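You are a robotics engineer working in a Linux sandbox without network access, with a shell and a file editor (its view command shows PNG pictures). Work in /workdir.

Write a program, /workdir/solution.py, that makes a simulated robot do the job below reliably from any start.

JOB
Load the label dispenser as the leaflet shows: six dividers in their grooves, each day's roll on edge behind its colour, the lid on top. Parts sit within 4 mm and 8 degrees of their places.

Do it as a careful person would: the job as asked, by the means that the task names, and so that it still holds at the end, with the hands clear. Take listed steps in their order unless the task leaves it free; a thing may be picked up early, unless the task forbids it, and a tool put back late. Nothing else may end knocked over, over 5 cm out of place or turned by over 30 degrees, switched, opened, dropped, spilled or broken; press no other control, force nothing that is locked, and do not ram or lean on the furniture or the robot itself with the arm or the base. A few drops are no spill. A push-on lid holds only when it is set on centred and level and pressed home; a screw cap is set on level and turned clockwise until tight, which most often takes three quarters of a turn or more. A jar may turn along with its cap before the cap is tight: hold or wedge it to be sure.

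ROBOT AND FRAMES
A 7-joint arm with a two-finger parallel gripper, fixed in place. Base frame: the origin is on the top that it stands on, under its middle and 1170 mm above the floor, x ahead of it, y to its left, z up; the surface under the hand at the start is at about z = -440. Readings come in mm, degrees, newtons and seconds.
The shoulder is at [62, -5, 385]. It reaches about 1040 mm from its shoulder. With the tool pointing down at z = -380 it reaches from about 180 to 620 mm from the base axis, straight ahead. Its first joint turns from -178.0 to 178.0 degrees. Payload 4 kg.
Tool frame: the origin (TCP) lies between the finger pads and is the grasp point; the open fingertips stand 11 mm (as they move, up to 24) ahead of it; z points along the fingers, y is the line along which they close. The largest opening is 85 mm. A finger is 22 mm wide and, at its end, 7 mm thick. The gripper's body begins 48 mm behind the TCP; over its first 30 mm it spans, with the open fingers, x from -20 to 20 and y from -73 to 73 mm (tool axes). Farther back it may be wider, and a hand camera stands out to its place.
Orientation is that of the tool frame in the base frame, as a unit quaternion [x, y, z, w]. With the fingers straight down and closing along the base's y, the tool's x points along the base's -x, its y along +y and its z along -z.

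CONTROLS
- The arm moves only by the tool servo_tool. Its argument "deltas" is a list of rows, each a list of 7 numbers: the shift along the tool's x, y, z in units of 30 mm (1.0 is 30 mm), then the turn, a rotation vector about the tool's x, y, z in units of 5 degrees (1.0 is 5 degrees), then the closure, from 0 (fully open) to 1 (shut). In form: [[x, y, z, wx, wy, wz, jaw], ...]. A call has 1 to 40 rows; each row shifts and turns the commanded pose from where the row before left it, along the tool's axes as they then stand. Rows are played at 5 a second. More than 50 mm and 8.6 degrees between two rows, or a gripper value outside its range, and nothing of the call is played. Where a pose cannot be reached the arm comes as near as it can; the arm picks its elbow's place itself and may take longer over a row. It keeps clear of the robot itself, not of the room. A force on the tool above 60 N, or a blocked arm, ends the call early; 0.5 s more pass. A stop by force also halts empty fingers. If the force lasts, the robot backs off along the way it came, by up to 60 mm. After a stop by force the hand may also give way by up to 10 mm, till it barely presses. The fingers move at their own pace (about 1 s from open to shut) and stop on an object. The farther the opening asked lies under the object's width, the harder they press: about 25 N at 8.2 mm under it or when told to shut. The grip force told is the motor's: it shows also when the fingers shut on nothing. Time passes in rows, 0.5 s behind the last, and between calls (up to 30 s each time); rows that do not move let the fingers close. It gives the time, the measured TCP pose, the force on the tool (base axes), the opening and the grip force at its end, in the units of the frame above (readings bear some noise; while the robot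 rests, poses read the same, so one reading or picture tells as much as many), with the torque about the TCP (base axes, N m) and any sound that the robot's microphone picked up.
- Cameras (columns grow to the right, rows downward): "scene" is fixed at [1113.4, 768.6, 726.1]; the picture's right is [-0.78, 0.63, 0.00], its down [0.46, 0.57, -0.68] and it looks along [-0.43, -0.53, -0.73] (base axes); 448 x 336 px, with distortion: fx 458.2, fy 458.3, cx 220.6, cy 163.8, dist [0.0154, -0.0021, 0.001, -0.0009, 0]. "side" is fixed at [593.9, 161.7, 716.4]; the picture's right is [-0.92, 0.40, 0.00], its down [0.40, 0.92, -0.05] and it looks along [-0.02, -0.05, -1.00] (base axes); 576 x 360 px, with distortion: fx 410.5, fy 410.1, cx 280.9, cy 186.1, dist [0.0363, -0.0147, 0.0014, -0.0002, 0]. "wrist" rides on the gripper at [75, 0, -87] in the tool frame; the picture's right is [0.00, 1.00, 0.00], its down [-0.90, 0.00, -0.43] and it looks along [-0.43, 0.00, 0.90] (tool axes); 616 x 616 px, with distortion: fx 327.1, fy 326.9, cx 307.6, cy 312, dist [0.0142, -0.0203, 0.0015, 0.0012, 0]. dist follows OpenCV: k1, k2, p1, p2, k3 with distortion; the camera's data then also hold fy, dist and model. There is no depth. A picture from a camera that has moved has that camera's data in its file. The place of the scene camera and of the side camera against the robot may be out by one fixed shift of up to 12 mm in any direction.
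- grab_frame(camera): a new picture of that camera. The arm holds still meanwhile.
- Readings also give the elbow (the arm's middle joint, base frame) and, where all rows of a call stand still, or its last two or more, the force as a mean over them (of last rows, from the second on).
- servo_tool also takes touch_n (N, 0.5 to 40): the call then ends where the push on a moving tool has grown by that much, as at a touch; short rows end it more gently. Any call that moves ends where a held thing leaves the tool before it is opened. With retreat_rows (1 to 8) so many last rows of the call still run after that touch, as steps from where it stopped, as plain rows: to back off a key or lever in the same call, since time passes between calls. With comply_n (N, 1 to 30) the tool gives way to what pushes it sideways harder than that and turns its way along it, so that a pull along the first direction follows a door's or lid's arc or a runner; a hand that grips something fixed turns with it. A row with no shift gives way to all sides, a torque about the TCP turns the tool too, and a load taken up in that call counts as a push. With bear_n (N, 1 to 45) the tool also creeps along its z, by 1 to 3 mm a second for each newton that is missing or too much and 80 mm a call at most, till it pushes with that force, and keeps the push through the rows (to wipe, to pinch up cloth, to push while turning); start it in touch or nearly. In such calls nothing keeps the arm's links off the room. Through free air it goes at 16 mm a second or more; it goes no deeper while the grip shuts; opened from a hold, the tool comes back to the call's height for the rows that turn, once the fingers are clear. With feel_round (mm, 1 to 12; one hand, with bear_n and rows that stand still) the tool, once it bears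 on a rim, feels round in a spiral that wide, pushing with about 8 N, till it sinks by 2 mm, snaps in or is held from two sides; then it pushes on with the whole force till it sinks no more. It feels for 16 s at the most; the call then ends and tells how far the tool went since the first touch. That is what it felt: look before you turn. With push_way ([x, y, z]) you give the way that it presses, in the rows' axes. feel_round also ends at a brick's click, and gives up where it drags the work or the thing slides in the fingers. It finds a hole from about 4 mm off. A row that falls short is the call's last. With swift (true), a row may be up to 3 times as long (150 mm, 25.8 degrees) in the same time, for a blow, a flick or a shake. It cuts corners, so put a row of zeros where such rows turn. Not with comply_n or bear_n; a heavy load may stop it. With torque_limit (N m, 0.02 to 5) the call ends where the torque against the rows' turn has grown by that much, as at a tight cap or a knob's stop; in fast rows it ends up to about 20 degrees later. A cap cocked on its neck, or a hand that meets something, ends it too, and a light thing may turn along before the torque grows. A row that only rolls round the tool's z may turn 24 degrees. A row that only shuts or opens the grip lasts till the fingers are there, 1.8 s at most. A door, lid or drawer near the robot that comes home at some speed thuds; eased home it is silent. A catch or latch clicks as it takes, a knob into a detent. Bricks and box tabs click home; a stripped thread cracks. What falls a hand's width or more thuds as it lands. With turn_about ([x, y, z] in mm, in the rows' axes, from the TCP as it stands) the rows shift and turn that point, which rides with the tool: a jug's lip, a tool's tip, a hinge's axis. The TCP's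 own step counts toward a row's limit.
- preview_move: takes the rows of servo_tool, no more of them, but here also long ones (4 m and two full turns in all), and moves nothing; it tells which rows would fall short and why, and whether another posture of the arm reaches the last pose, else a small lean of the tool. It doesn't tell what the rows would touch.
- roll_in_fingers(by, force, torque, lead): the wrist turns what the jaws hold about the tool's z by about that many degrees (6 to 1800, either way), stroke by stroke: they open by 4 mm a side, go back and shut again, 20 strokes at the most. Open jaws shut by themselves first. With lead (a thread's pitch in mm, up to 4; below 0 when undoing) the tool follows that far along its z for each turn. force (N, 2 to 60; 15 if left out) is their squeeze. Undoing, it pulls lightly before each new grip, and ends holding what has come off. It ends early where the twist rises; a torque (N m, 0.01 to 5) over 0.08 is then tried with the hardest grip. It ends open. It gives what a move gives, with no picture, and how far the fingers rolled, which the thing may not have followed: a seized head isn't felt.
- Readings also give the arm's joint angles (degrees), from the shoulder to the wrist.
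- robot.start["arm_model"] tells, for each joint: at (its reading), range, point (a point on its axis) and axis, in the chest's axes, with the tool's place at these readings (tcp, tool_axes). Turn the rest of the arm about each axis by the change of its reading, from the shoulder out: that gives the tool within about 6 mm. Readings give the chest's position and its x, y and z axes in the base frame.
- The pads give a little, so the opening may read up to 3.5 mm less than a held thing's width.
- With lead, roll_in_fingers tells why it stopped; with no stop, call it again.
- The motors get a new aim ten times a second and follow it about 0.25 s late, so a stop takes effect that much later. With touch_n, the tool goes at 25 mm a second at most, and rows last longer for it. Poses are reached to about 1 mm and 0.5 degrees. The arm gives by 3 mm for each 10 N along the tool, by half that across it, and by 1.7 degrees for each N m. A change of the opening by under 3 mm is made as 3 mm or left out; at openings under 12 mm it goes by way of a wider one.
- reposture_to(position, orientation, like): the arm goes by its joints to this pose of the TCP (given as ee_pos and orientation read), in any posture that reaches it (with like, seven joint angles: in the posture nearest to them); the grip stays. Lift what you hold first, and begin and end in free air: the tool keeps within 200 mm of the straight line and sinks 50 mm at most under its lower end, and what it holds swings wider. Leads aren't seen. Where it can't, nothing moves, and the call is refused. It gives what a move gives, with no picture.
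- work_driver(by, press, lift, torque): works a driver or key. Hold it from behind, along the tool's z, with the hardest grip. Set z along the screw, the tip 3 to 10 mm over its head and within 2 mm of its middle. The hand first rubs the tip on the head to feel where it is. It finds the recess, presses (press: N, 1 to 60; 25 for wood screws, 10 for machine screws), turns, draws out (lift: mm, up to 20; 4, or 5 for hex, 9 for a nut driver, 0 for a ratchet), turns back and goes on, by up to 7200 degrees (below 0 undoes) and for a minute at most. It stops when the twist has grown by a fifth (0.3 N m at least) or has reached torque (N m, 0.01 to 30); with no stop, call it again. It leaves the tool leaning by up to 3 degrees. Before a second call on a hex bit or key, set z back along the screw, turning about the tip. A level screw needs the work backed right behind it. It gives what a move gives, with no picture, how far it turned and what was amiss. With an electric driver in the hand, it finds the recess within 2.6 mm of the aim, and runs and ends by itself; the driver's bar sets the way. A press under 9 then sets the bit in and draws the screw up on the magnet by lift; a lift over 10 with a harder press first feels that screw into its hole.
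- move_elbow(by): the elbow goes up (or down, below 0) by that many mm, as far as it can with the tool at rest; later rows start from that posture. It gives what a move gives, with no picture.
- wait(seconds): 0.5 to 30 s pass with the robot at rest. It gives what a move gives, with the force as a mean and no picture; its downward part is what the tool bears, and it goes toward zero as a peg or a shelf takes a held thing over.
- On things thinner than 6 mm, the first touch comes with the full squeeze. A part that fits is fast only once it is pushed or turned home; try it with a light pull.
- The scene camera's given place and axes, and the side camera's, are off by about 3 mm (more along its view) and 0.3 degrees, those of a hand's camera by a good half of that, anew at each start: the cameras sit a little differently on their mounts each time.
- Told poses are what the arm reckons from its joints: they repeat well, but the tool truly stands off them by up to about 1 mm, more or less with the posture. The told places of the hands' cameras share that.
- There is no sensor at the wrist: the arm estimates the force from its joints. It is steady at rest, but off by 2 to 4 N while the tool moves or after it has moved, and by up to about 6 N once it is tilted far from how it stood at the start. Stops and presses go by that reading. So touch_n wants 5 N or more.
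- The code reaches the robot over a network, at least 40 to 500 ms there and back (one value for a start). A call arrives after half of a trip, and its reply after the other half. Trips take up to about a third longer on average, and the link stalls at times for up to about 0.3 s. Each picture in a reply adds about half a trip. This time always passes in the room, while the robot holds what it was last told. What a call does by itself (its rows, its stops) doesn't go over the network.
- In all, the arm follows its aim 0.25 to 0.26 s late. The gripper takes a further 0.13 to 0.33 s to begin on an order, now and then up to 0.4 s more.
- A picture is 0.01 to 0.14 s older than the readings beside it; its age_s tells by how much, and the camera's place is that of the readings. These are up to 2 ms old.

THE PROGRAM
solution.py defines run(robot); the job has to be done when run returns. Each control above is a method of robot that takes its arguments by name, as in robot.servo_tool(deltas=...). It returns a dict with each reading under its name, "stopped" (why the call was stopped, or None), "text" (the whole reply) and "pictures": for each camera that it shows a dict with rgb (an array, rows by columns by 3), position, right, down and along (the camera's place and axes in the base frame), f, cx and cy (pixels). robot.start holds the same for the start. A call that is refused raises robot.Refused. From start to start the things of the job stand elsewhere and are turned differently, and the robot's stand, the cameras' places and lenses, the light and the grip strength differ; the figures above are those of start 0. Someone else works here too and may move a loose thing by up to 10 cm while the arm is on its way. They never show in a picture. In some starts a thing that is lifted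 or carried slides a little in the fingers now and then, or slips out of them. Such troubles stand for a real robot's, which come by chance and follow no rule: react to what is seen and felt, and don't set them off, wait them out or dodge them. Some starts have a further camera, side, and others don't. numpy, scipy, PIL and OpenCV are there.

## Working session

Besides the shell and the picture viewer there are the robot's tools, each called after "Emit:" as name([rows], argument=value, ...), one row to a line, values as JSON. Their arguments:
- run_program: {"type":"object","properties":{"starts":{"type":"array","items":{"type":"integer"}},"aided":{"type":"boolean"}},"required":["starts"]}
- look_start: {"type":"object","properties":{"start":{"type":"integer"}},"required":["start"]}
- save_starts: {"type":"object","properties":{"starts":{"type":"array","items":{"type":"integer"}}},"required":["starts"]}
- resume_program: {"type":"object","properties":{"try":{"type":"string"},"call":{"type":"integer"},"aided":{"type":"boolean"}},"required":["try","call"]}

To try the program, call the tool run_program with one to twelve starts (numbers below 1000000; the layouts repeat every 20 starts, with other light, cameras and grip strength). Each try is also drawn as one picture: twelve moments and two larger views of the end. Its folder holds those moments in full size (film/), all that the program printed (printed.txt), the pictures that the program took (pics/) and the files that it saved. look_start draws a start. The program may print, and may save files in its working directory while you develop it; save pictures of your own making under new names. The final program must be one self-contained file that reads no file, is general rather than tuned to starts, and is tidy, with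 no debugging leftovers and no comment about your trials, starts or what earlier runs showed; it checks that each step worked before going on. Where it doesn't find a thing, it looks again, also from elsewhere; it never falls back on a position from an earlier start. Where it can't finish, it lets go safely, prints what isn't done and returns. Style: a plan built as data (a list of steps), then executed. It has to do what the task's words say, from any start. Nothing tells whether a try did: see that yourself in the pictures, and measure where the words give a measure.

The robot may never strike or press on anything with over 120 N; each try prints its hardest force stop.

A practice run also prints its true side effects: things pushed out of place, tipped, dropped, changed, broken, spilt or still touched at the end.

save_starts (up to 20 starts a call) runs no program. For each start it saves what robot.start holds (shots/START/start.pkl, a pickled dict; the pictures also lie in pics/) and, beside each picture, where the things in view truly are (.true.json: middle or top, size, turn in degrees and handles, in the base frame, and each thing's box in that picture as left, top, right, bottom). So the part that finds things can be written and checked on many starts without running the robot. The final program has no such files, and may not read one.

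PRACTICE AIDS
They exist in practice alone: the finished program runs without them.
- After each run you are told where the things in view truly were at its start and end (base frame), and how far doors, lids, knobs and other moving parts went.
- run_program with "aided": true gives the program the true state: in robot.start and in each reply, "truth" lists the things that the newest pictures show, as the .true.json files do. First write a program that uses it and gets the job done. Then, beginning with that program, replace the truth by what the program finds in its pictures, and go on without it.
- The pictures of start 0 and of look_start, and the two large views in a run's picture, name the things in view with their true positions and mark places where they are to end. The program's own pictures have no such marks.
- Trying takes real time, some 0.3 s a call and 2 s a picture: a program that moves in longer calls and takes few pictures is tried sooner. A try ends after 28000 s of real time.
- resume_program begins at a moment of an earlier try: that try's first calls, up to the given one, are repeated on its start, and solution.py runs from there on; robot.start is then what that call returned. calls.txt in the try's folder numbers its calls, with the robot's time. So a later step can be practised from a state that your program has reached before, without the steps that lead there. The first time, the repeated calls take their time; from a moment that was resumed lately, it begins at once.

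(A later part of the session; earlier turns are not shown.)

View /workdir/v/a.png

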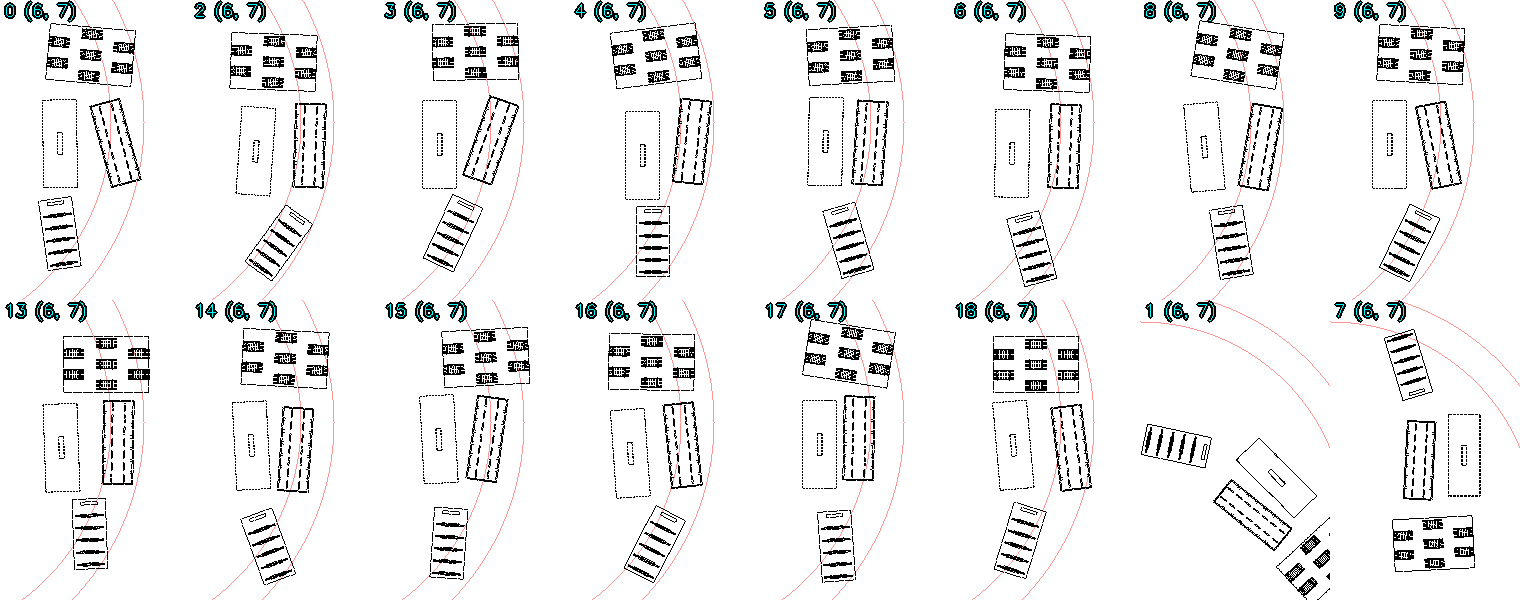

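```bash
cd /workdir && ls && wc -l src/*.py && cat build.sh && cat src/a_base.py src/b_shapes.py
```

```text
build.sh
cases.py
dr.py
dv.py
ev.py
ev2.py
ev3.py
fing.py
fl.py
geo.py
geo2.py
lay.py
lg.py
mask.py
mot.py
old
pics
pl.py
pl2.py
q1.py
q10.py
q2.py
q3.py
q4.py
q5.py
q6.py
q7.py
q8.py
q9.py
rc.py
reach.py
runs
shots
show.py
solution.py
src
st.py
start0
sub.py
t1.py
t2.py
t3.py
t4.py
t5.py
t6.py
t7.py
t8.py
t9.py
tools.py
v
   92 src/a_base.py
  162 src/b_shapes.py
  200 src/c_view.py
   35 src/c_z_held.py
  145 src/c_zz_find.py
  210 src/c_zzz_fallen.py
  138 src/d_arm.py
  294 src/e_bench.py
  216 src/f_grips.py
  322 src/g_job.py
   90 src/z_dev.py
 1904 total
#!/bin/bash
# build.sh dev | final
cd /workdir
if [ "$1" = final ]; then python - <<'P'
import glob,re
t="\n\n".join(open(f).read().strip("\n")+"\n" for f in sorted(glob.glob('src/[a-y]_*.py')))
t="".join(l for l in t.splitlines(True) if not re.match(r'\s*note\(',l))
open('solution.py','w').write(t)
P
else python - <<'P'
import glob
open('solution.py','w').write("\n\n".join(open(f).read().strip("\n")+"\n" for f in sorted(glob.glob('src/[a-z]_*.py'))))
P
fi
python -c "import solution" && wc -l solution.py
"""Loads the day label dispenser: six dividers, seven rolls, the lid.

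Lengths are in mm and angles in degrees. A pose is a 4 x 4 matrix. Every part is found by
matching a model of its edges to the pictures, and is looked at again before it is taken,
while it is held, and after it has been let go.
"""
import contextlib
import copy
import functools
import itertools
from dataclasses import dataclass, field, replace

import cv2
import numpy as np
from scipy.ndimage import binary_opening, distance_transform_edt, maximum_filter
from scipy.optimize import linear_sum_assignment
from scipy.spatial.distance import cdist
from scipy.spatial.transform import Rotation

X, Y, Z = np.eye(3)

# The dispenser. Its x runs from Monday to Sunday, its y from the colour strip to the back.
PITCH, FLOOR, RIM, END_TOP = 32.0, 5.0, 22.6, 70.0
DIVIDER_WIDTH, DIVIDER_HEIGHT = 75.0, 60.0
ROLL_RADIUS, ROLL_WIDTH, CORE_RADIUS = 27.5, 25.0, 19.0
LID_SKIRT, LID_TOP, HANDLE_TOP = 10.0, 13.5, 36.0
PLATE = 6.0
DAY_COLOURS = {
    "Monday": (50, 115, 210), "Tuesday": (240, 215, 30), "Wednesday": (230, 55, 50),
    "Thursday": (150, 85, 45), "Friday": (65, 180, 85), "Saturday": (245, 145, 45),
    "Sunday": (45, 40, 40),
}
DAYS = list(DAY_COLOURS)


class Trouble(Exception):
    """A step went wrong in a way that another attempt may put right."""


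# ---------------------------------------------------------------------------- poses

def unit(vector):
    return vector / np.linalg.norm(vector, axis=-1, keepdims=True)


def wrap(angle, period=360.0):
    return (angle + period / 2) % period - period / 2


def bearing(vector):
    return np.degrees(np.arctan2(vector[..., 1], vector[..., 0]))


def level(yaw):
    return np.array([np.cos(np.radians(yaw)), np.sin(np.radians(yaw)), 0.0])


def pose_of(position=(0, 0, 0), turn=(0, 0, 0)):
    """A pose from a position and a rotation vector or matrix."""
    pose = np.eye(4)
    turn = np.asarray(turn, float)
    pose[:3, :3] = turn if turn.ndim == 2 else Rotation.from_rotvec(turn, degrees=True).as_matrix()
    pose[:3, 3] = position
    return pose


def turn_of(pose):
    return Rotation.from_matrix(pose[:3, :3]).as_rotvec(degrees=True)


def inverse(pose):
    return pose_of(-pose[:3, :3].T @ pose[:3, 3], pose[:3, :3].T)


def apply(pose, points):
    return np.asarray(points, float) @ pose[:3, :3].T + pose[:3, 3]


def shifted(pose, by):
    return pose_of(by) @ pose


def turned(pose, turn, pivot):
    return pose_of(pivot, turn) @ pose_of(-np.asarray(pivot)) @ pose


def apart(one, other):
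    """The distance and the angle between two poses."""
    between = inverse(one) @ other
    return np.linalg.norm(between[:3, 3]), np.linalg.norm(turn_of(between))


# ---------------------------------------------------------------------------- models

@dataclass(eq=False)
class Shape:
    """Points on a thing's edges, and convex solids that hide what lies behind them.

    A point with a surface normal lies on a rounded side: it is an edge only on the outline.
    """
    points: np.ndarray
    tangents: np.ndarray
    weights: np.ndarray
    normals: np.ndarray
    solids: list


def make_shape(edges, solids, spacing=3.0):
    """edges holds (start, end, weight) or (start, end, weight, surface normal)."""
    samples = []
    for start, end, weight, *normal in edges:
        start, run = np.asarray(start, float), np.subtract(end, start)
        count = max(1, round(np.linalg.norm(run) / spacing))
        samples += [(start + run * (k + 0.5) / count, unit(run), weight, normal[0] if normal else 0 * X)
                    for k in range(count)]
    return Shape(*(np.array(column, float) for column in zip(*samples)), solids)


def block(corner, opposite, margin=0.3):
    return np.eye(3), np.minimum(corner, opposite) + margin, np.maximum(corner, opposite) - margin


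def chain(points, weight=1.0):
    return [(a, b, weight) for a, b in zip(points, points[1:])]


def rectangle(x, y, half_x, half_y, z, weight=1.0):
    corners = [(-1, -1), (1, -1), (1, 1), (-1, 1), (-1, -1)]
    return chain([(x + i * half_x, y + j * half_y, z) for i, j in corners], weight)


def upright(angle):
    return np.roll(level(angle), 1)


def circle(x, radius, weight=1.0):
    return chain([x * X + radius * upright(a) for a in np.linspace(0, 360, 49)], weight)


def dispenser_shape():
    edges, solids = [], [block((-111, -41.5, 0), (111, 41.5, FLOOR))]
    for side in (-1, 1):
        edges += [((side * x, -40, END_TOP), (side * x, 40, END_TOP), 2) for x in (111, 113.6)]
        edges += [((-111, side * y, RIM), (111, side * y, RIM), 1) for y in (38.4, 41.5)]
        edges += [((side * 112.3, y, RIM), (side * 112.3, y, END_TOP), 0.5) for y in (-42, 42)]
        edges += [((side * 111, -30, FLOOR), (side * 111, 30, FLOOR), 0.5)]
        solids += [block((side * 111, -41.8, 0), (side * 113.6, 41.8, END_TOP)),
                   block((-111, side * 38.4, 0), (111, side * 41.5, RIM))]
        for x in PITCH * np.arange(-3, 4):
            edges += [((x - 10, side * y, 8.2), (x + 10, side * y, 8.2), 0.5) for y in (15.1, 17.9)]
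            edges += [((x + dx, side * 15.1, 8.2), (x + dx, side * 17.9, 8.2), 3) for dx in (-10.8, 10.8)]
        for x, dx in itertools.product(PITCH * np.arange(-2.5, 3), (-3.2, 3.2)):
            edges += [((x + dx, side * 32.8, RIM), (x + dx, side * 38.2, RIM), 1)]
    return make_shape(edges, solids)


def divider_corner(side, up):
    """The centre and the radius of one of a divider's corners."""
    radius = 8.0 if up > 0 else 0.5
    return np.array([0, side * (DIVIDER_WIDTH / 2 - radius), up * (DIVIDER_HEIGHT / 2 - radius)]), radius


def divider_shape():
    """Its x is its normal and its origin its middle."""
    outline, edges = [], []
    for quarter, corner in enumerate([(1, 1), (-1, 1), (-1, -1), (1, -1)]):
        centre, radius = divider_corner(*corner)
        outline += [centre + radius * upright(90 * quarter + a) for a in ((0, 30, 60, 90) if radius > 1 else (45,))]
        for normal in (upright(90 * quarter + a) for a in range(5, 90, 10)):
            edges.append((centre + radius * normal - X, centre + radius * normal + X, 8, normal))
    edges += [edge for x in (-1.5, 1.5) for edge in chain([p + x * X for p in outline + outline[:1]])]
    normals = np.array([X, Y, Z, unit(Z + Y), unit(Z - Y)])
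    extents = np.array([p + x * X for p in outline for x in (-1.5, 1.5)]) @ normals.T
    return make_shape(edges, [(normals, extents.min(0) + 0.25, extents.max(0) - 0.25)], 2.5)


def roll_shape():
    """Its x is its axis and its origin its middle."""
    edges = [(ROLL_RADIUS * n - 11 * X, ROLL_RADIUS * n + 11 * X, 1, n) for n in map(upright, range(0, 360, 10))]
    for side in (-1, 1):
        edges += circle(side * 12.5, ROLL_RADIUS, 0.6) + circle(side * 11.0, ROLL_RADIUS + 0.2)
        edges += circle(side * 12.9, CORE_RADIUS, 1.5)
    normals = np.array([X] + [upright(a) for a in range(0, 180, 15)])
    half = np.array([ROLL_WIDTH / 2 - 0.2] + [ROLL_RADIUS - 0.4] * 12)
    return make_shape(edges, [(normals, -half, half)], 4.0)


def lid_shape():
    """Its x is its length and its origin the middle of its lower rim."""
    edges = rectangle(0, 0, 118.3, 45.7, LID_TOP) + rectangle(0, 0, 118.5, 46, 0, 0.4)
    edges += rectangle(0, 0, 29.5, 6.2, HANDLE_TOP - 0.8) + rectangle(0, 0, 29.5, 7, LID_TOP + 1.2)
    return make_shape(edges, [block((-118.3, -45.7, 0), (118.3, 45.7, LID_TOP)),
                              block((-29.5, -6.2, 0), (29.5, 6.2, HANDLE_TOP - 0.8))], 4.0)


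def holder_shape(half_x, half_y, slots, ribs):
    """A plate with ribs (y, half length, half width, top) at each slot. Its origin lies under its middle."""
    edges = rectangle(0, 0, half_x, half_y, PLATE, 2)
    for slot, (y, half_length, half_width, top) in itertools.product(slots, ribs):
        edges += rectangle(slot[0, 3], slot[1, 3] + y, half_length, half_width, top, 0.5)
    return make_shape(edges, [block((-half_x, -half_y, 0), (half_x, half_y, PLATE))])


def joined(members):
    """One shape out of several (shape, pose) pairs."""
    columns = [(apply(pose, shape.points), shape.tangents @ pose[:3, :3].T, shape.weights, shape.normals @ pose[:3, :3].T)
               for shape, pose in members]
    solids = []
    for shape, pose in members:
        for normals, low, high in shape.solids:
            normals = normals @ pose[:3, :3].T
            solids.append((normals, low + normals @ pose[:3, 3], high + normals @ pose[:3, 3]))
    return Shape(*map(np.concatenate, zip(*columns)), solids)


def fingertip(opening):
    """How far the fingertips stand ahead of the TCP."""
    return 24.2 - 57 * (1 - np.sqrt(1 - (opening / 114 - 0.087) ** 2))


def hand_solids(opening):
    tip, gap = fingertip(opening), opening / 2
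    solids = [block((-17, -42, -170), (17, 42, -49))]
    for side in (-1, 1):
        solids += [block((-12.3, side * (gap - 0.8), tip + 1.2), (12.3, side * (gap + 8.5), tip - 39)),
                   block((-10, side * gap, tip - 9), (10, side * (gap + 15), tip - 39)),
                   block((-21, side * (0.6 * gap + 2), tip - 50), (21, side * (gap + 22), -100)),
                   block((-20, side * (gap + 2), tip - 33), (20, side * (gap + 17), -100)),
                   block((-15, side * (gap + 2), tip - 41), (15, side * 85, -100))]
    return solids


@functools.lru_cache
def hand_shape(opening, closing_to):
    """The fingers on their way between two openings, the gripper, its camera and the wrist, as boxes."""
    tip, gap = fingertip(opening), opening / 2
    boxes = [((-20, -38, -48), (20, 38, -80)), ((-43, -43, -80), (43, 43, -135)), ((30, -48, -79), (100, 48, -125)),
             ((-50, -50, -135), (50, 50, -230)), ((-80, -80, -230), (80, 80, -380))]
    for side, (near, far) in itertools.product((-1, 1), [(0, 10), (10, 20), (20, 33), (33, 50), (50, 65), (65, 105)]):
        half, inner, outer = 11 if far <= 33 else 20, closing_to / 2 * (far <= 50), min(gap + 0.8 + 0.62 * far, 73)
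        boxes.append(((-half, side * inner, tip - near), (half, side * outer, tip - far)))
    edges = [(a, b, 1) for box in boxes for a, b in itertools.combinations(itertools.product(*zip(*box)), 2)
             if np.count_nonzero(np.subtract(a, b)) == 1]
    near_tips = make_shape([edge for edge in edges if edge[0][2] > tip - 32], [], 2.5)
    rest = make_shape([edge for edge in edges if edge[0][2] <= tip - 32], [block(a, b - 8 * Z, 0) for a, b in boxes], 14)
    return joined([(near_tips, np.eye(4)), (rest, np.eye(4))])


DISPENSER, DIVIDER, ROLL, LID = dispenser_shape(), divider_shape(), roll_shape(), lid_shape()
RACK_SLOTS = [pose_of((33 * x, 0, PLATE + DIVIDER_HEIGHT / 2)) for x in np.arange(-2.5, 3)]
TRAY_SLOTS = [pose_of((28 * x, 88 * y, PLATE + ROLL_RADIUS))
              for y in (-1, 0, 1) for x in range(abs(y) - 2, 3, 2)]
RACK = holder_shape(94.5, 45, RACK_SLOTS, [(0, 4, 22.5, 17)])
TRAY = holder_shape(75.5, 115.3, TRAY_SLOTS, [(y, 13.5, 1.5, 10) for y in (-16.5, 16.5)])
```

```bash
cd /workdir && cat src/f_grips.py
```

```text
# ---------------------------------------------------------------------------- grips

MOST_LEAN, MOST_TWIST, TRANSFER_COST = 62.0, 165.0, 60.0


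@dataclass
class Grip:
    """The tool's pose in a part's frame as it takes the part, and as it then holds it.

    give: by how many degrees the tool may be askew as it takes the part.
    """
    take: np.ndarray
    hold: np.ndarray
    width: float
    opening: float
    cost: float
    give: float = 0.0


def pinch(tips, heading, lean, width):
    return tool_pose(tips, heading, lean) @ pose_of(-fingertip(width) * Z)


def divider_grips():
    """By its faces. To reach far, the hand goes off the middle and leans a little out of the divider's plane."""
    for heading, lean, aside, height, tilt in itertools.product(
            (-90, 90), range(-30, 31, 3), (-18, -9, 0, 9, 18), (3, 11), range(-8, 9, 2)):
        tips = np.array([0, aside, height])
        hold = pinch(tips, heading, lean * X, 3)
        yield Grip(turned(hold, tilt * Y, tips), hold, 3, 20, abs(lean) + 1.5 * abs(aside) + 2 * height + 6 * abs(tilt))


def roll_grips():
    """Across its round side, so that the fingers fit between the dividers."""
    for heading, lean, spin in itertools.product((0, 180), range(-24, 25, 2), range(-20, 21, 5)):
        hold = pose_of(turn=lean * X) @ pinch(-9 * Z, heading, 0 * X, 55)
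        yield Grip(pose_of(turn=spin * X) @ hold, hold, 55, 72, abs(lean) + 2 * abs(spin))


def lid_grips():
    """By the sides of its handle, or else by the handle's ends."""
    for heading, lean in itertools.product((0, 90, 180, 270), range(-24, 25, 3)):
        width = 60 if heading % 180 else 14
        hold = pinch((18 + abs(lean) / 6) * Z, heading, lean * level(heading + 90), width)
        yield Grip(hold, hold, width, width + 17, abs(lean) + width / 2)


def other_divider_grips():
    """By its faces from any side, or across two edges with the fingers' leading corners just past it."""
    for heading, lean, y, z in itertools.product((-90, 90), range(0, 360, 15), (-26, -13, 0, 13, 26), (-19, 0, 19)):
        hold = pinch((0, y, z), heading, lean * X, 3)
        depth = -apply(inverse(hold), DIVIDER.points[::4])[:, 2].min() + fingertip(3)
        yield Grip(hold, hold, 3, 13, abs(depth - 28) / 2, 10)
    for (closing, along, width), side, angle, place, (past, cost) in itertools.product(
            [(Y, Z, DIVIDER_WIDTH), (Z, Y, DIVIDER_HEIGHT)], (-1, 1), range(0, 360, 15), (-15, 0, 15), [(1.4, 12), (6, 4), (11, 0)]):
        cosine, sine = level(angle)[:2].round(6)
        ahead, normal = cosine * X + sine * along, np.copysign(X, cosine)
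        axes = np.column_stack([np.cross(side * closing, ahead), side * closing, ahead])
        corner = 11 * np.sign(axes[:, 0] @ normal) * axes[:, 0]
        hold = pose_of(place * along + past * normal - corner - fingertip(width) * ahead, axes)
        yield Grip(hold, hold, width, width + 10, 8 + cost + abs(place) / 5, past - 1)


def other_roll_grips():
    """Across its round side from any angle, or by its faces."""
    for heading, lean, past, spin in itertools.product((0, 180), range(-90, 91, 15), (0, 4, 9), range(0, 360, 15)):
        hold = pose_of(turn=lean * Y) @ pinch(-past * Z, heading, 0 * X, 55)
        yield Grip(pose_of(turn=spin * X) @ hold, hold, 55, 66, 2 * (9 - past), 10)
    for heading, lean, past, spin in itertools.product((-90, 90), (-25, 0, 25), (-8, 4), range(0, 360, 15)):
        hold = pose_of(turn=lean * X) @ pinch(-past * Z, heading, 0 * X, ROLL_WIDTH)
        yield Grip(pose_of(turn=spin * X) @ hold, hold, ROLL_WIDTH, 36, 10 - past, 8)


@dataclass
class Kind:
    """How one kind of part is handled.

    rests: how it may be put down on the table, upright first, each with how far it may drop into that.
    entry: how deep it sinks into its place. slack: how far short of that it counts as seated.
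    release: by how much the fingers open to let go. in_hand_spread: how it may shift in them.
    """
    grips: list
    other_grips: list
    rests: list
    entry: float
    slack: float
    release: float
    in_hand_spread: tuple = None


LYING = [(np.eye(4), 0), (FLAT, 10), (inverse(FLAT), 10)]
KINDS = {
    DIVIDER: Kind(list(divider_grips()), list(other_divider_grips()),
                  LYING + [(pose_of(turn=turn * X), 0) for turn in (90, 270)], RIM - FLOOR, 4, 12),
    ROLL: Kind(list(roll_grips()), list(other_roll_grips()), LYING, END_TOP - FLOOR, 12, 6, (1.5, 0.5, 3, 0, 1.5, 1)),
    LID: Kind(list(lid_grips()), [], LYING[:1], LID_SKIRT, 4, 20, (1.5, 1, 3, 1, 1.5, 0.7)),
}


def backed_off(part, grip):
    """The tool's pose from which it goes straight at a part."""
    points = apply(inverse(grip.take), part.shape.points)
    nearest = points[np.abs(points[:, :2]).max(1) < 40, 2].min()
    return part.pose @ grip.take @ pose_of((nearest - fingertip(grip.width) - 24) * Z)


def cheapest(options, count=None):
    """The first few (cost, ...) options that are possible at all, in the order of their cost."""
    return sorted(itertools.islice((option for option in options if option[0] < np.inf), count), key=lambda option: option[0])


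class Planner:
    """Chooses grips that the arm can reach and, for a part that has gone astray, that the hand has room for."""

    def __init__(self, arm, bench, part):
        self.arm, self.bench, self.part, self.kind = arm, bench, part, KINDS[part.shape]
        self.others = [thing for thing in bench.known if thing is not part]

    @functools.lru_cache
    def terrains(self, with_others):
        """What surely stands on the table, and what may."""
        return self.bench.floor.terrain(1.6, self.others if with_others else []), self.bench.floor.terrain(5)

    def can_carry(self, grip, goal):
        """Whether the joints allow the whole way to the part and on to a goal."""
        above, before, give = self.bench.above, backed_off(self.part, grip), goal @ grip.hold
        take = self.part.pose @ grip.take
        return self.arm.can_follow([above(before), before, take, above(take), above(give), give])

    def strain(self, tools, grip, with_others=True):
        """The costs of many poses of the tool, by their lean, their twist and what may stand under the hand."""
        lean, twist = lean_angle(tools), np.abs(self.arm.twist(tools))
        possible = (lean < MOST_LEAN) & (twist < MOST_TWIST) & (np.abs(self.arm.stretch(tools)) < 4)
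        points = hand_shape(grip.opening, grip.width).points[::3] @ tools[possible, :3, :3].transpose(0, 2, 1)
        sure, feared = (self.bench.floor.headroom(points + tools[possible, None, :3, 3], terrain) for terrain in self.terrains(with_others))
        costs = np.where(possible, lean / 3 + np.maximum(0, twist - 120) / 4, np.inf)
        costs[possible] += np.where(sure > 0, np.maximum(0, -feared) / 2, np.inf)
        return costs

    def gap(self, tool, opening, closing_to):
        """How near the hand comes to the table and to the other things."""
        return nearness(hand_shape(opening, closing_to), tool, self.others, self.bench.table)[1].min()

    def risk(self, tool, grip):
        """The cost of gripping the part as it lies: the strain, earlier misses and how little room the hand has."""
        cost = self.strain(tool[None], grip, False)[0] + 25 * sum(np.hypot(*apart(tool, missed)) < 25 for _, missed in self.part.misses)
        if cost == np.inf or nearness(hand_shape(grip.opening, grip.opening), tool, [self.part], -np.inf)[1].min() < -0.5:
            return np.inf
        gap = min(self.gap(tool, opening, grip.width) for opening in (grip.opening, grip.width))
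        return cost + 4 * max(0, 4 - gap) if gap > -0.5 else np.inf

    def loading_grip(self, goal):
        """A grip with which the part can go straight to its place, or None."""
        arm, pose = self.arm, self.part.pose

        def cost(grip):
            tools = np.array([pose @ grip.take, goal @ grip.hold])
            twist = np.abs(arm.twist(tools)).max()
            return grip.cost + 12 * np.abs(arm.stretch(tools)).sum() + twist / 10 + max(0, twist - 120)

        ranked = sorted(self.kind.grips, key=cost)
        if self.part.astray:
            options = ((cost(grip) + 2 * self.risk(pose @ grip.take, grip), grip)
                       for grip in ranked if abs(arm.stretch(goal @ grip.hold)) < 4)
            ranked = [grip for _, grip in cheapest(options, 60)]
        return next((grip for grip in ranked[:3] + ranked[3:60:8] if self.can_carry(grip, goal)), None)

    def stations(self):
        """The poses in which the part can be put down on bare spots, one row for each of its rests."""
        bench, shape = self.bench, self.part.shape
        spots = [spot for spot in bench.floor.bare_spots(46) if np.allclose(bench.within_sector(spot), spot)
                 and np.linalg.norm(spot - self.arm.shoulder) < FARTHEST + WRIST_LENGTH]
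        spots = sorted(spots, key=lambda spot: np.linalg.norm(spot - bench.rack.position))[:80]
        places = np.array([pose_of(spot, yaw * Z) for spot in spots for yaw in range(0, 360, 15)]).reshape(-1, 4, 4)
        return np.array([places @ shifted(turn, -apply(turn, shape.points)[:, 2].min() * Z) for turn, _ in self.kind.rests])

    def station_costs(self, stations, grip, tool):
        """Yields for a grip: a rest's number, the stations that suit it, their costs, and whether it can also take the part there."""
        for number, (turn, drop) in enumerate(self.kind.rests):
            floor_gap = apply(turn @ tool, hand_shape(grip.width, grip.width).points)[:, 2].min() - apply(turn, self.part.shape.points)[:, 2].min()
            if lean_angle(turn @ tool) < MOST_LEAN and floor_gap > -0.5 - drop:
                costs = self.strain(stations[number] @ tool, grip)
                suited = np.flatnonzero(costs < np.inf)
                if len(suited):
                    yield number, suited, costs[suited], floor_gap > -0.5

    def transfer(self, goal):
        """A grip for a part that cannot be loaded as it lies, and a better pose on the table to bring it to.

        Works backwards: the way on from a station costs a loading grip, or another transfer and the way on from there.
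        """
        pose, stations = self.part.pose, self.stations()
        onward = np.full(stations.shape[:2], np.inf)
        for grip in self.kind.grips[::2]:
            if self.arm.stretch(goal @ grip.hold) == 0:
                onward[0] = np.minimum(onward[0], grip.cost / 3 + self.strain(stations[0] @ grip.take, grip))
        links = [(grip, list(self.station_costs(stations, grip, grip.hold))) for grip in self.kind.other_grips]
        for grip, ends in 3 * links:
            best = min(((onward[number, suited] + costs).min() for number, suited, costs, _ in ends), default=np.inf)
            for number, suited, costs, _ in (end for end in ends if end[3]):
                onward[number, suited] = np.minimum(onward[number, suited], TRANSFER_COST + grip.cost + costs + best)
        options = []
        for grip, ends in links:
            tips = pose_of(fingertip(grip.width) * Z)
            ways = cheapest((onward[number, suited[k]] + costs[k], stations[number, suited[k]]) for number, suited, costs, _ in ends
                            for k in np.argsort(onward[number, suited] + costs)[:40:10])
            if ways and lean_angle(pose @ grip.take) < MOST_LEAN:
                tool = self.arm.reachable(pose @ grip.take @ tips) @ inverse(tips)
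                askew = apart(tool, pose @ grip.take)[1]
                cost = grip.cost + 2 * askew + self.risk(tool, grip) if askew <= grip.give else np.inf
                options += [(cost + more, replace(grip, take=inverse(pose) @ tool), station) for more, station in ways[:3]]
        for cost, grip, station in cheapest(options)[:30]:
            note("transfer", self.part.name, cost, len(cheapest(options)), grip.width, pose @ grip.take, station, station @ grip.hold)
            if self.can_carry(grip, station):
                return grip, station
        raise Trouble(f"the hand cannot get at the {self.part.name}")
```

```bash
cd /workdir && cat src/g_job.py src/z_dev.py
```

```text
# ---------------------------------------------------------------------------- handling

NUDGES = sorted(itertools.product((0, 0.9, -0.9, 1.8, -1.8), (0, 1.1, -1.1, 2.2, -2.2, 3.3, -3.3)),
                key=lambda nudge: np.hypot(2.6 * nudge[0], nudge[1]))[:23]
TOUCH, CARRY_HEIGHT, MOST_REGRIPS = 7.0, 96.0, 6


def sits(pose, goal):
    distance, angle = apart(pose, goal)
    return distance < 3.5 and angle < 6


class Loader:
    """Takes parts and sets them into the dispenser."""

    def __init__(self, arm, bench):
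        self.arm, self.bench = arm, bench
        self.part, self.grip, self.held, self.origin = None, None, None, None

    def follow(self, thing, view):
        """Makes sure that a thing stands where it stood. If it has been moved, learns where to and starts anew."""
        found = self.bench.track(thing, view)
        distance, angle = apart(thing.pose, found.pose)
        if found.merit < FOUND:
            self.bench.overviews = []
            if self.part is not None:
                self.put_back()
            self.bench.find(thing, thing.position)
            raise Trouble(f"the {thing.name} had to be looked for")
        thing.move_to(found.pose)
        if distance > 12 or angle > 6:
            raise Trouble(f"the {thing.name} has been moved")

    def approach(self, part, grip):
        """Goes to a part, and makes sure from afar and from near that it stands where it stood."""
        arm, bench, holder = self.arm, self.bench, self.bench.holder_of(part) or part
        aside = part.pose[:3, 0] * np.sign(part.pose[:3, 0] @ (bench.dispenser.position - part.position))
        arm.opening = grip.opening
        bench.travel(bench.above(shifted(part.pose @ grip.take, 50 * aside)))
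        views = [arm.view()]
        self.follow(holder, views[0])
        arm.move(arm.reachable(shifted(backed_off(part, grip), 25 * aside)))
        views.append(arm.view())
        self.follow(holder, views[1])
        found = fit(part.shape, part.pose, views, (1.5, 1.5, 0.4, 0.3, 0.3, 1.5), bench.bodies(part))
        note("part", part.name, found)
        if found.merit < 0.8 * FOUND:
            part.astray = True
            raise Trouble(f"the {part.name} is not where it was")
        part.pose = found.pose
        arm.move(backed_off(part, grip))

    def take(self, part, grip):
        arm, bench = self.arm, self.bench
        if part.astray:
            part.misses.append((part.pose, part.pose @ grip.take))
            arm.opening = grip.opening
            bench.travel(backed_off(part, grip))
        else:
            self.approach(part, grip)
        start, tool, part.astray = arm.aim, part.pose @ grip.take, True
        short = arm.feel(tool, 8)
        note("down", short)
        if grip.width > 55 and Planner(arm, bench, part).gap(tool, grip.width, grip.width) < 1.5:
            advance = fingertip(grip.width) - fingertip(grip.opening)
            arm.feel(tool @ pose_of((advance + 3) * Z), 6, 2)
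            note("ground", inverse(tool) @ arm.pose, advance)
            arm.move(arm.aim @ pose_of(-advance * Z))
        if short > 4:
            arm.move(start, stride=12)
            raise Trouble(f"the fingers met something above the {part.name}")
        arm.grip(0)
        note("gripped", arm.width)
        if not max(1, grip.width - 4) < arm.width < grip.width + 2:
            arm.grip(grip.opening)
            arm.move(start, stride=12)
            raise Trouble(f"the fingers missed the {part.name}")
        holder = bench.holder_of(part)
        if holder:
            holder.contents.remove(part)
        self.part, self.grip, self.held, self.origin, part.misses = part, grip, inverse(grip.hold), arm.aim, []
        arm.move(shifted(arm.aim, 22 * Z), stride=8)

    def still_held(self):
        return self.part is not None and self.arm.width > max(1, self.grip.width - 5)

    def look_in_hand(self):
        """A picture in which the held part is measured anew, since it may have slid."""
        part, view = self.part, self.arm.view()
        if not self.still_held():
            raise Trouble(f"the {part.name} has slipped out of the fingers")
        taken = inverse(self.grip.hold)
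        if part.shape is DIVIDER:
            measured = divider_in_hand(view, taken)
        else:
            fits = [fit(part.shape, view.tool @ taken @ pose_of(-drop * Z), [view], KINDS[part.shape].in_hand_spread) for drop in (0, 6)]
            found = max(fits, key=lambda found: found.merit)
            note("hand fit", found)
            measured = inverse(view.tool) @ found.pose if found.merit > 0.8 * FOUND else self.held
        distance, angle = apart(self.held, measured)
        if distance > 2.3 or angle > 2:
            self.held = measured
        part.pose = view.tool @ self.held
        note("held", part.name, inverse(taken) @ self.held, part.pose, inverse(taken) @ measured)
        return view

    def carry_height(self, *poses):
        """How high the tool has to be, turned as in these poses, for the held part to pass over everything."""
        return CARRY_HEIGHT + max(pose[2, 3] - apply(pose @ self.held, self.part.shape.points)[:, 2].min() for pose in poses)

    def carry(self, goal):
        self.bench.travel(goal, self.carry_height(self.arm.aim, goal))

    def sighting_pose(self, pose):
        """A pose above the given one from which the held part hides little of the dispenser."""
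        if self.part.shape is not LID:
            return self.bench.above(pose, self.carry_height(pose))
        across = self.bench.dispenser.pose[:3, 1]
        return self.bench.above(shifted(pose, (150 if abs(pose[:3, 1] @ across) > 0.7 else 100) * across), 240)

    def set_in(self, place):
        """Lowers the held part into its place by touch, and lets go once it is all the way down."""
        arm, bench, part, kind = self.arm, self.bench, self.part, KINDS[self.part.shape]
        dispenser = bench.dispenser

        def tool_at(x, y, z):
            return dispenser.pose @ pose_of((x, y, z)) @ place @ inverse(self.held)

        self.carry(self.sighting_pose(tool_at(0, 0, 0)))
        view = self.look_in_hand()
        known = dispenser.pose
        self.follow(dispenser, view)
        self.refine_dispenser(view)
        if part.shape is LID and apart(known, dispenser.pose)[0] < 4:
            dispenser.move_to(known)
        self.carry(bench.above(tool_at(0, 0, 0), self.carry_height(tool_at(0, 0, 0))))
        for x, y in NUDGES:
            arm.move(tool_at(x, y, kind.entry + 20))
            view = self.look_in_hand()
            if part.shape is not LID:
                self.follow(dispenser, view)
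                self.refine_dispenser(view)
            arm.move(tool_at(x, y, kind.entry + 12))
            short = arm.feel(tool_at(x, y, -2), TOUCH) - 2
            note("seat", part.name, (x, y), short, arm.state["wrist_force"])
            if short < kind.slack:
                part.pose = dispenser.pose @ place
                dispenser.contents.append(part)
                return self.let_go(min(self.grip.width + kind.release, FULL_OPENING), 42)
            arm.move(shifted(arm.aim, 10 * Z), stride=8)
        self.put_back()
        raise Trouble(f"the {part.name} does not go in")

    def refine_dispenser(self, view):
        dispenser = self.bench.dispenser
        found = fit(DISPENSER, dispenser.pose, [view], (1, 1, 0.3, 0.05, 0.05, 0.5), self.bench.bodies(dispenser))
        note("refine", found)
        if found.merit > 0.8 * FOUND:
            dispenser.move_to(found.pose)

    def let_go(self, opening, retreat):
        self.arm.grip(opening)
        self.part = None
        self.arm.move(self.arm.aim @ pose_of(-retreat * Z), stride=12)

    def set_down(self, tool):
        """Lowers the held part by touch to where the tool is at about this pose, and lets go."""
        self.arm.move(shifted(tool, 14 * Z), stride=12)
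        self.arm.feel(shifted(tool, -4 * Z), 5, 2)
        note("set down", inverse(tool) @ self.arm.pose)
        self.part.pose = self.arm.pose @ self.held
        self.let_go(self.grip.opening, 55)

    def put_back(self):
        """Returns the held part to where it was taken."""
        tool = self.origin @ inverse(self.grip.hold) @ inverse(self.held)
        self.carry(shifted(tool, 45 * Z))
        self.set_down(tool)

    def rearrange(self, part, grip, station):
        """Brings a part that lies badly to a bare spot, upright if the hand can manage it."""
        arm = self.arm
        self.take(part, grip)
        self.carry(shifted(station @ grip.hold, 40 * Z))
        view = arm.view()
        found = fit(part.shape, view.tool @ self.held, [view], SKETCHES[part.shape].spread)
        note("loose", found, grip.hold @ inverse(view.tool) @ found.pose)
        if found.merit > FOUND and grip.width > 3:
            self.held = inverse(view.tool) @ found.pose
        self.set_down(station @ inverse(self.held))

    def check(self, part, place):
        """Looks whether a part that has been let go sits in its place."""
        arm, bench, views = self.arm, self.bench, []
        above = bench.above(arm.aim, 240 if part.shape is LID else CLEAR_HEIGHT)
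        for aside in (45, -45):
            bench.travel(arm.reachable(shifted(above, aside * bench.dispenser.pose[:3, 0])))
            views.append(arm.view())
            if part.shape is not LID:
                self.follow(bench.dispenser, views[-1])
                self.refine_dispenser(views[-1])
            goal = bench.dispenser.pose @ place
            spread = (1.2, 2, 2, 0 if part.shape is ROLL else 2, 1.5, 1)
            fits = [fit(part.shape, shifted(goal, high * Z), views, spread, bench.bodies(part)) for high in (0, 9, 18)]
            found = max(fits, key=lambda found: found.merit - 0.01 * apart(found.pose, goal)[0])
            note("check", part.name, found, inverse(goal) @ found.pose)
            if found.merit > 0.8 * FOUND and sits(found.pose, goal):
                return
        raise Trouble(f"the {part.name} does not sit in its place")

    def load(self, part, place):
        """Brings a part into its place from wherever it is."""
        bench = self.bench
        if self.part is not None:
            tool = bench.dispenser.pose @ place @ inverse(self.held)
            if not self.arm.can_follow([bench.above(tool), tool]):
                self.put_back()
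        for _ in range(MOST_REGRIPS):
            if self.part is not None:
                self.set_in(place)
                return self.check(part, place)
            if part.astray:
                bench.locate(part)
                if sits(part.pose, bench.dispenser.pose @ place):
                    return bench.dispenser.contents.append(part)
            planner, goal = Planner(self.arm, bench, part), bench.dispenser.pose @ place
            grip = planner.loading_grip(goal)
            if grip:
                self.take(part, grip)
            elif part.astray:
                self.rearrange(part, *planner.transfer(goal))
            else:
                part.astray = True
        raise Trouble(f"the {part.name} is not to be gripped as it has to be")

    def load_divider(self, k):
        self.load(self.bench.dividers[k], pose_of((PITCH * (k - 2.5), 0, FLOOR + DIVIDER_HEIGHT / 2)))

    def load_roll(self, k):
        self.load(self.bench.rolls[k], pose_of((PITCH * (k - 3), 0, FLOOR + ROLL_RADIUS)))

    def load_lid(self):
        self.load(self.bench.lid, pose_of((END_TOP - LID_SKIRT) * Z))

    def recover(self):
        """After trouble: notes a part that has slipped, puts back one that cannot be loaded as it is held, and rises."""
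        if self.part is not None and not self.still_held():
            self.part.pose, self.part = self.arm.pose @ self.held, None
        elif self.part is not None and not any(self.grip is grip for grip in KINDS[self.part.shape].grips):
            self.put_back()
        self.stand_clear()

    def stand_clear(self):
        if self.bench.table is not None and self.arm.aim[2, 3] < self.bench.table + CLEAR_HEIGHT:
            self.arm.move(self.bench.above(self.arm.aim), stride=16)

    def withdraw(self):
        """Gives up: returns what is held, or else lowers it where it is, and takes the hand clear."""
        def lower():
            self.arm.feel(self.bench.above(self.arm.aim, 20), TOUCH)
            self.let_go(self.grip.opening, 55)

        for way in (self.put_back, lower):
            with contextlib.suppress(Trouble, self.arm.robot.Refused):
                if self.still_held():
                    way()
        with contextlib.suppress(Trouble, self.arm.robot.Refused):
            self.stand_clear()


# ---------------------------------------------------------------------------- the plan

ATTEMPTS = 7


@dataclass
class Step:
    title: str
    action: callable
    arguments: tuple = ()


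def make_plan(bench, loader):
    return [
        Step("find the dispenser", bench.find_dispenser),
        Step("read the colour strip", bench.read_strip),
        Step("find the rolls", bench.find_rolls),
        Step("find the lid", bench.find_lid),
        Step("find the dividers", bench.find_dividers),
        *(Step(f"stand divider {k + 1} in its groove", loader.load_divider, (k,)) for k in range(6)),
        *(Step(f"stand the {day} roll in its bay", loader.load_roll, (k,)) for k, day in enumerate(DAYS)),
        Step("put the lid on", loader.load_lid),
        Step("take the hand clear", loader.stand_clear),
    ]


def execute(step, loader, robot):
    """Tries a step until it has worked. Returns whether it has."""
    for attempt in range(ATTEMPTS):
        note("step", step.title)
        try:
            if attempt:
                loader.recover()
            step.action(*step.arguments)
            return True
        except (Trouble, robot.Refused) as trouble:
            print(f"Trying to {step.title}: {trouble}")
            note("TROUBLE", str(trouble))
    return False


def run(robot):
    arm = Arm(robot)
    bench = Bench(arm)
    loader = Loader(arm, bench)
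    plan = make_plan(bench, loader)
    for number, step in enumerate(plan):
        if not execute(step, loader, robot):
            loader.withdraw()
            print("Not done: " + "; ".join(left.title for left in plan[number:]) + ".")
            return
    print("The dispenser is loaded and its lid is on.")
import pickle as _pickle, time as _time, traceback as _tb
_LOG = []
_ROBOT = [None]


def note(*args):
    _LOG.append(("note", _ROBOT[0].n, [("fit", a.pose, a.support, a.count) if isinstance(a, Fit) else a for a in args]))


def _pack(pictures):
    return {c: {**p, "rgb": cv2.imencode(".png", np.asarray(p["rgb"]))[1]} for c, p in (pictures or {}).items()}


_DROPS = 3
_POOL = range(6)
_LAST = 5 + 6
_TEST = {}
_execute, _make_plan = execute, make_plan


def make_plan(bench, loader):
    return _make_plan(bench, loader)[:_LAST]


def execute(step, loader, robot):
    if not _execute(step, loader, robot):
        if not _DROPS:
            return False
        print("FAILED", step.title)
        loader.withdraw()
        loader.part = None
    return True


_init = Loader.__init__


def _loader_init(self, arm, bench):
    _init(self, arm, bench)
    rnd = np.random.default_rng(int(np.asarray(arm.robot.start["pictures"]["wrist"]["rgb"]).sum()))
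    _TEST.update(loader=self, rnd=rnd, victims=set(rnd.choice(_POOL, _DROPS, replace=False)))


Loader.__init__ = _loader_init


def _maybe_drop(kw):
    loader, rnd = _TEST["loader"], _TEST["rnd"]
    rows, bench = kw["deltas"], loader.bench
    if loader.part is None or len(kw) > 1 or len(rows) < 9:
        return False
    index = (bench.dividers + bench.rolls + [bench.lid]).index(loader.part)
    if index not in _TEST["victims"]:
        return False
    _TEST["victims"].remove(index)
    k = int(rnd.integers(0, min(len(rows), 33) - 2))
    jaw = 1 - (loader.grip.width + 7) / 85
    kw["deltas"] = rows[:k] + [row[:6] + [jaw] for row in rows[k:k + 3]] + [[0] * 6 + [jaw]] * 2 + [[0] * 6 + [1]] * 2
    note("DROP", loader.part.name, k, len(rows))
    return True


class _Proxy:
    def __init__(self, robot):
        self._r, self.start, self.Refused, self.n = robot, robot.start, robot.Refused, 0

    def __getattr__(self, name):
        def call(**kw):
            self.n += 1
            dropped = name == "servo_tool" and _maybe_drop(kw)
            r = getattr(self._r, name)(**kw)
            if dropped:
                r = {**r, "stopped": "test drop"}
            _LOG.append((name, self.n, kw, {k: v for k, v in r.items() if k != "pictures"}, _pack(r.get("pictures"))))
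            return r
        return call


_run = run


def run(robot):
    _ROBOT[0] = _Proxy(robot)
    _LOG.append(("start", 0, {}, {k: v for k, v in robot.start.items() if k != "pictures"}, _pack(robot.start.get("pictures"))))
    try:
        _run(_ROBOT[0])
    except Exception:
        print(_tb.format_exc()[-700:])
    finally:
        _pickle.dump(_LOG, open("log.pkl", "wb"))
```

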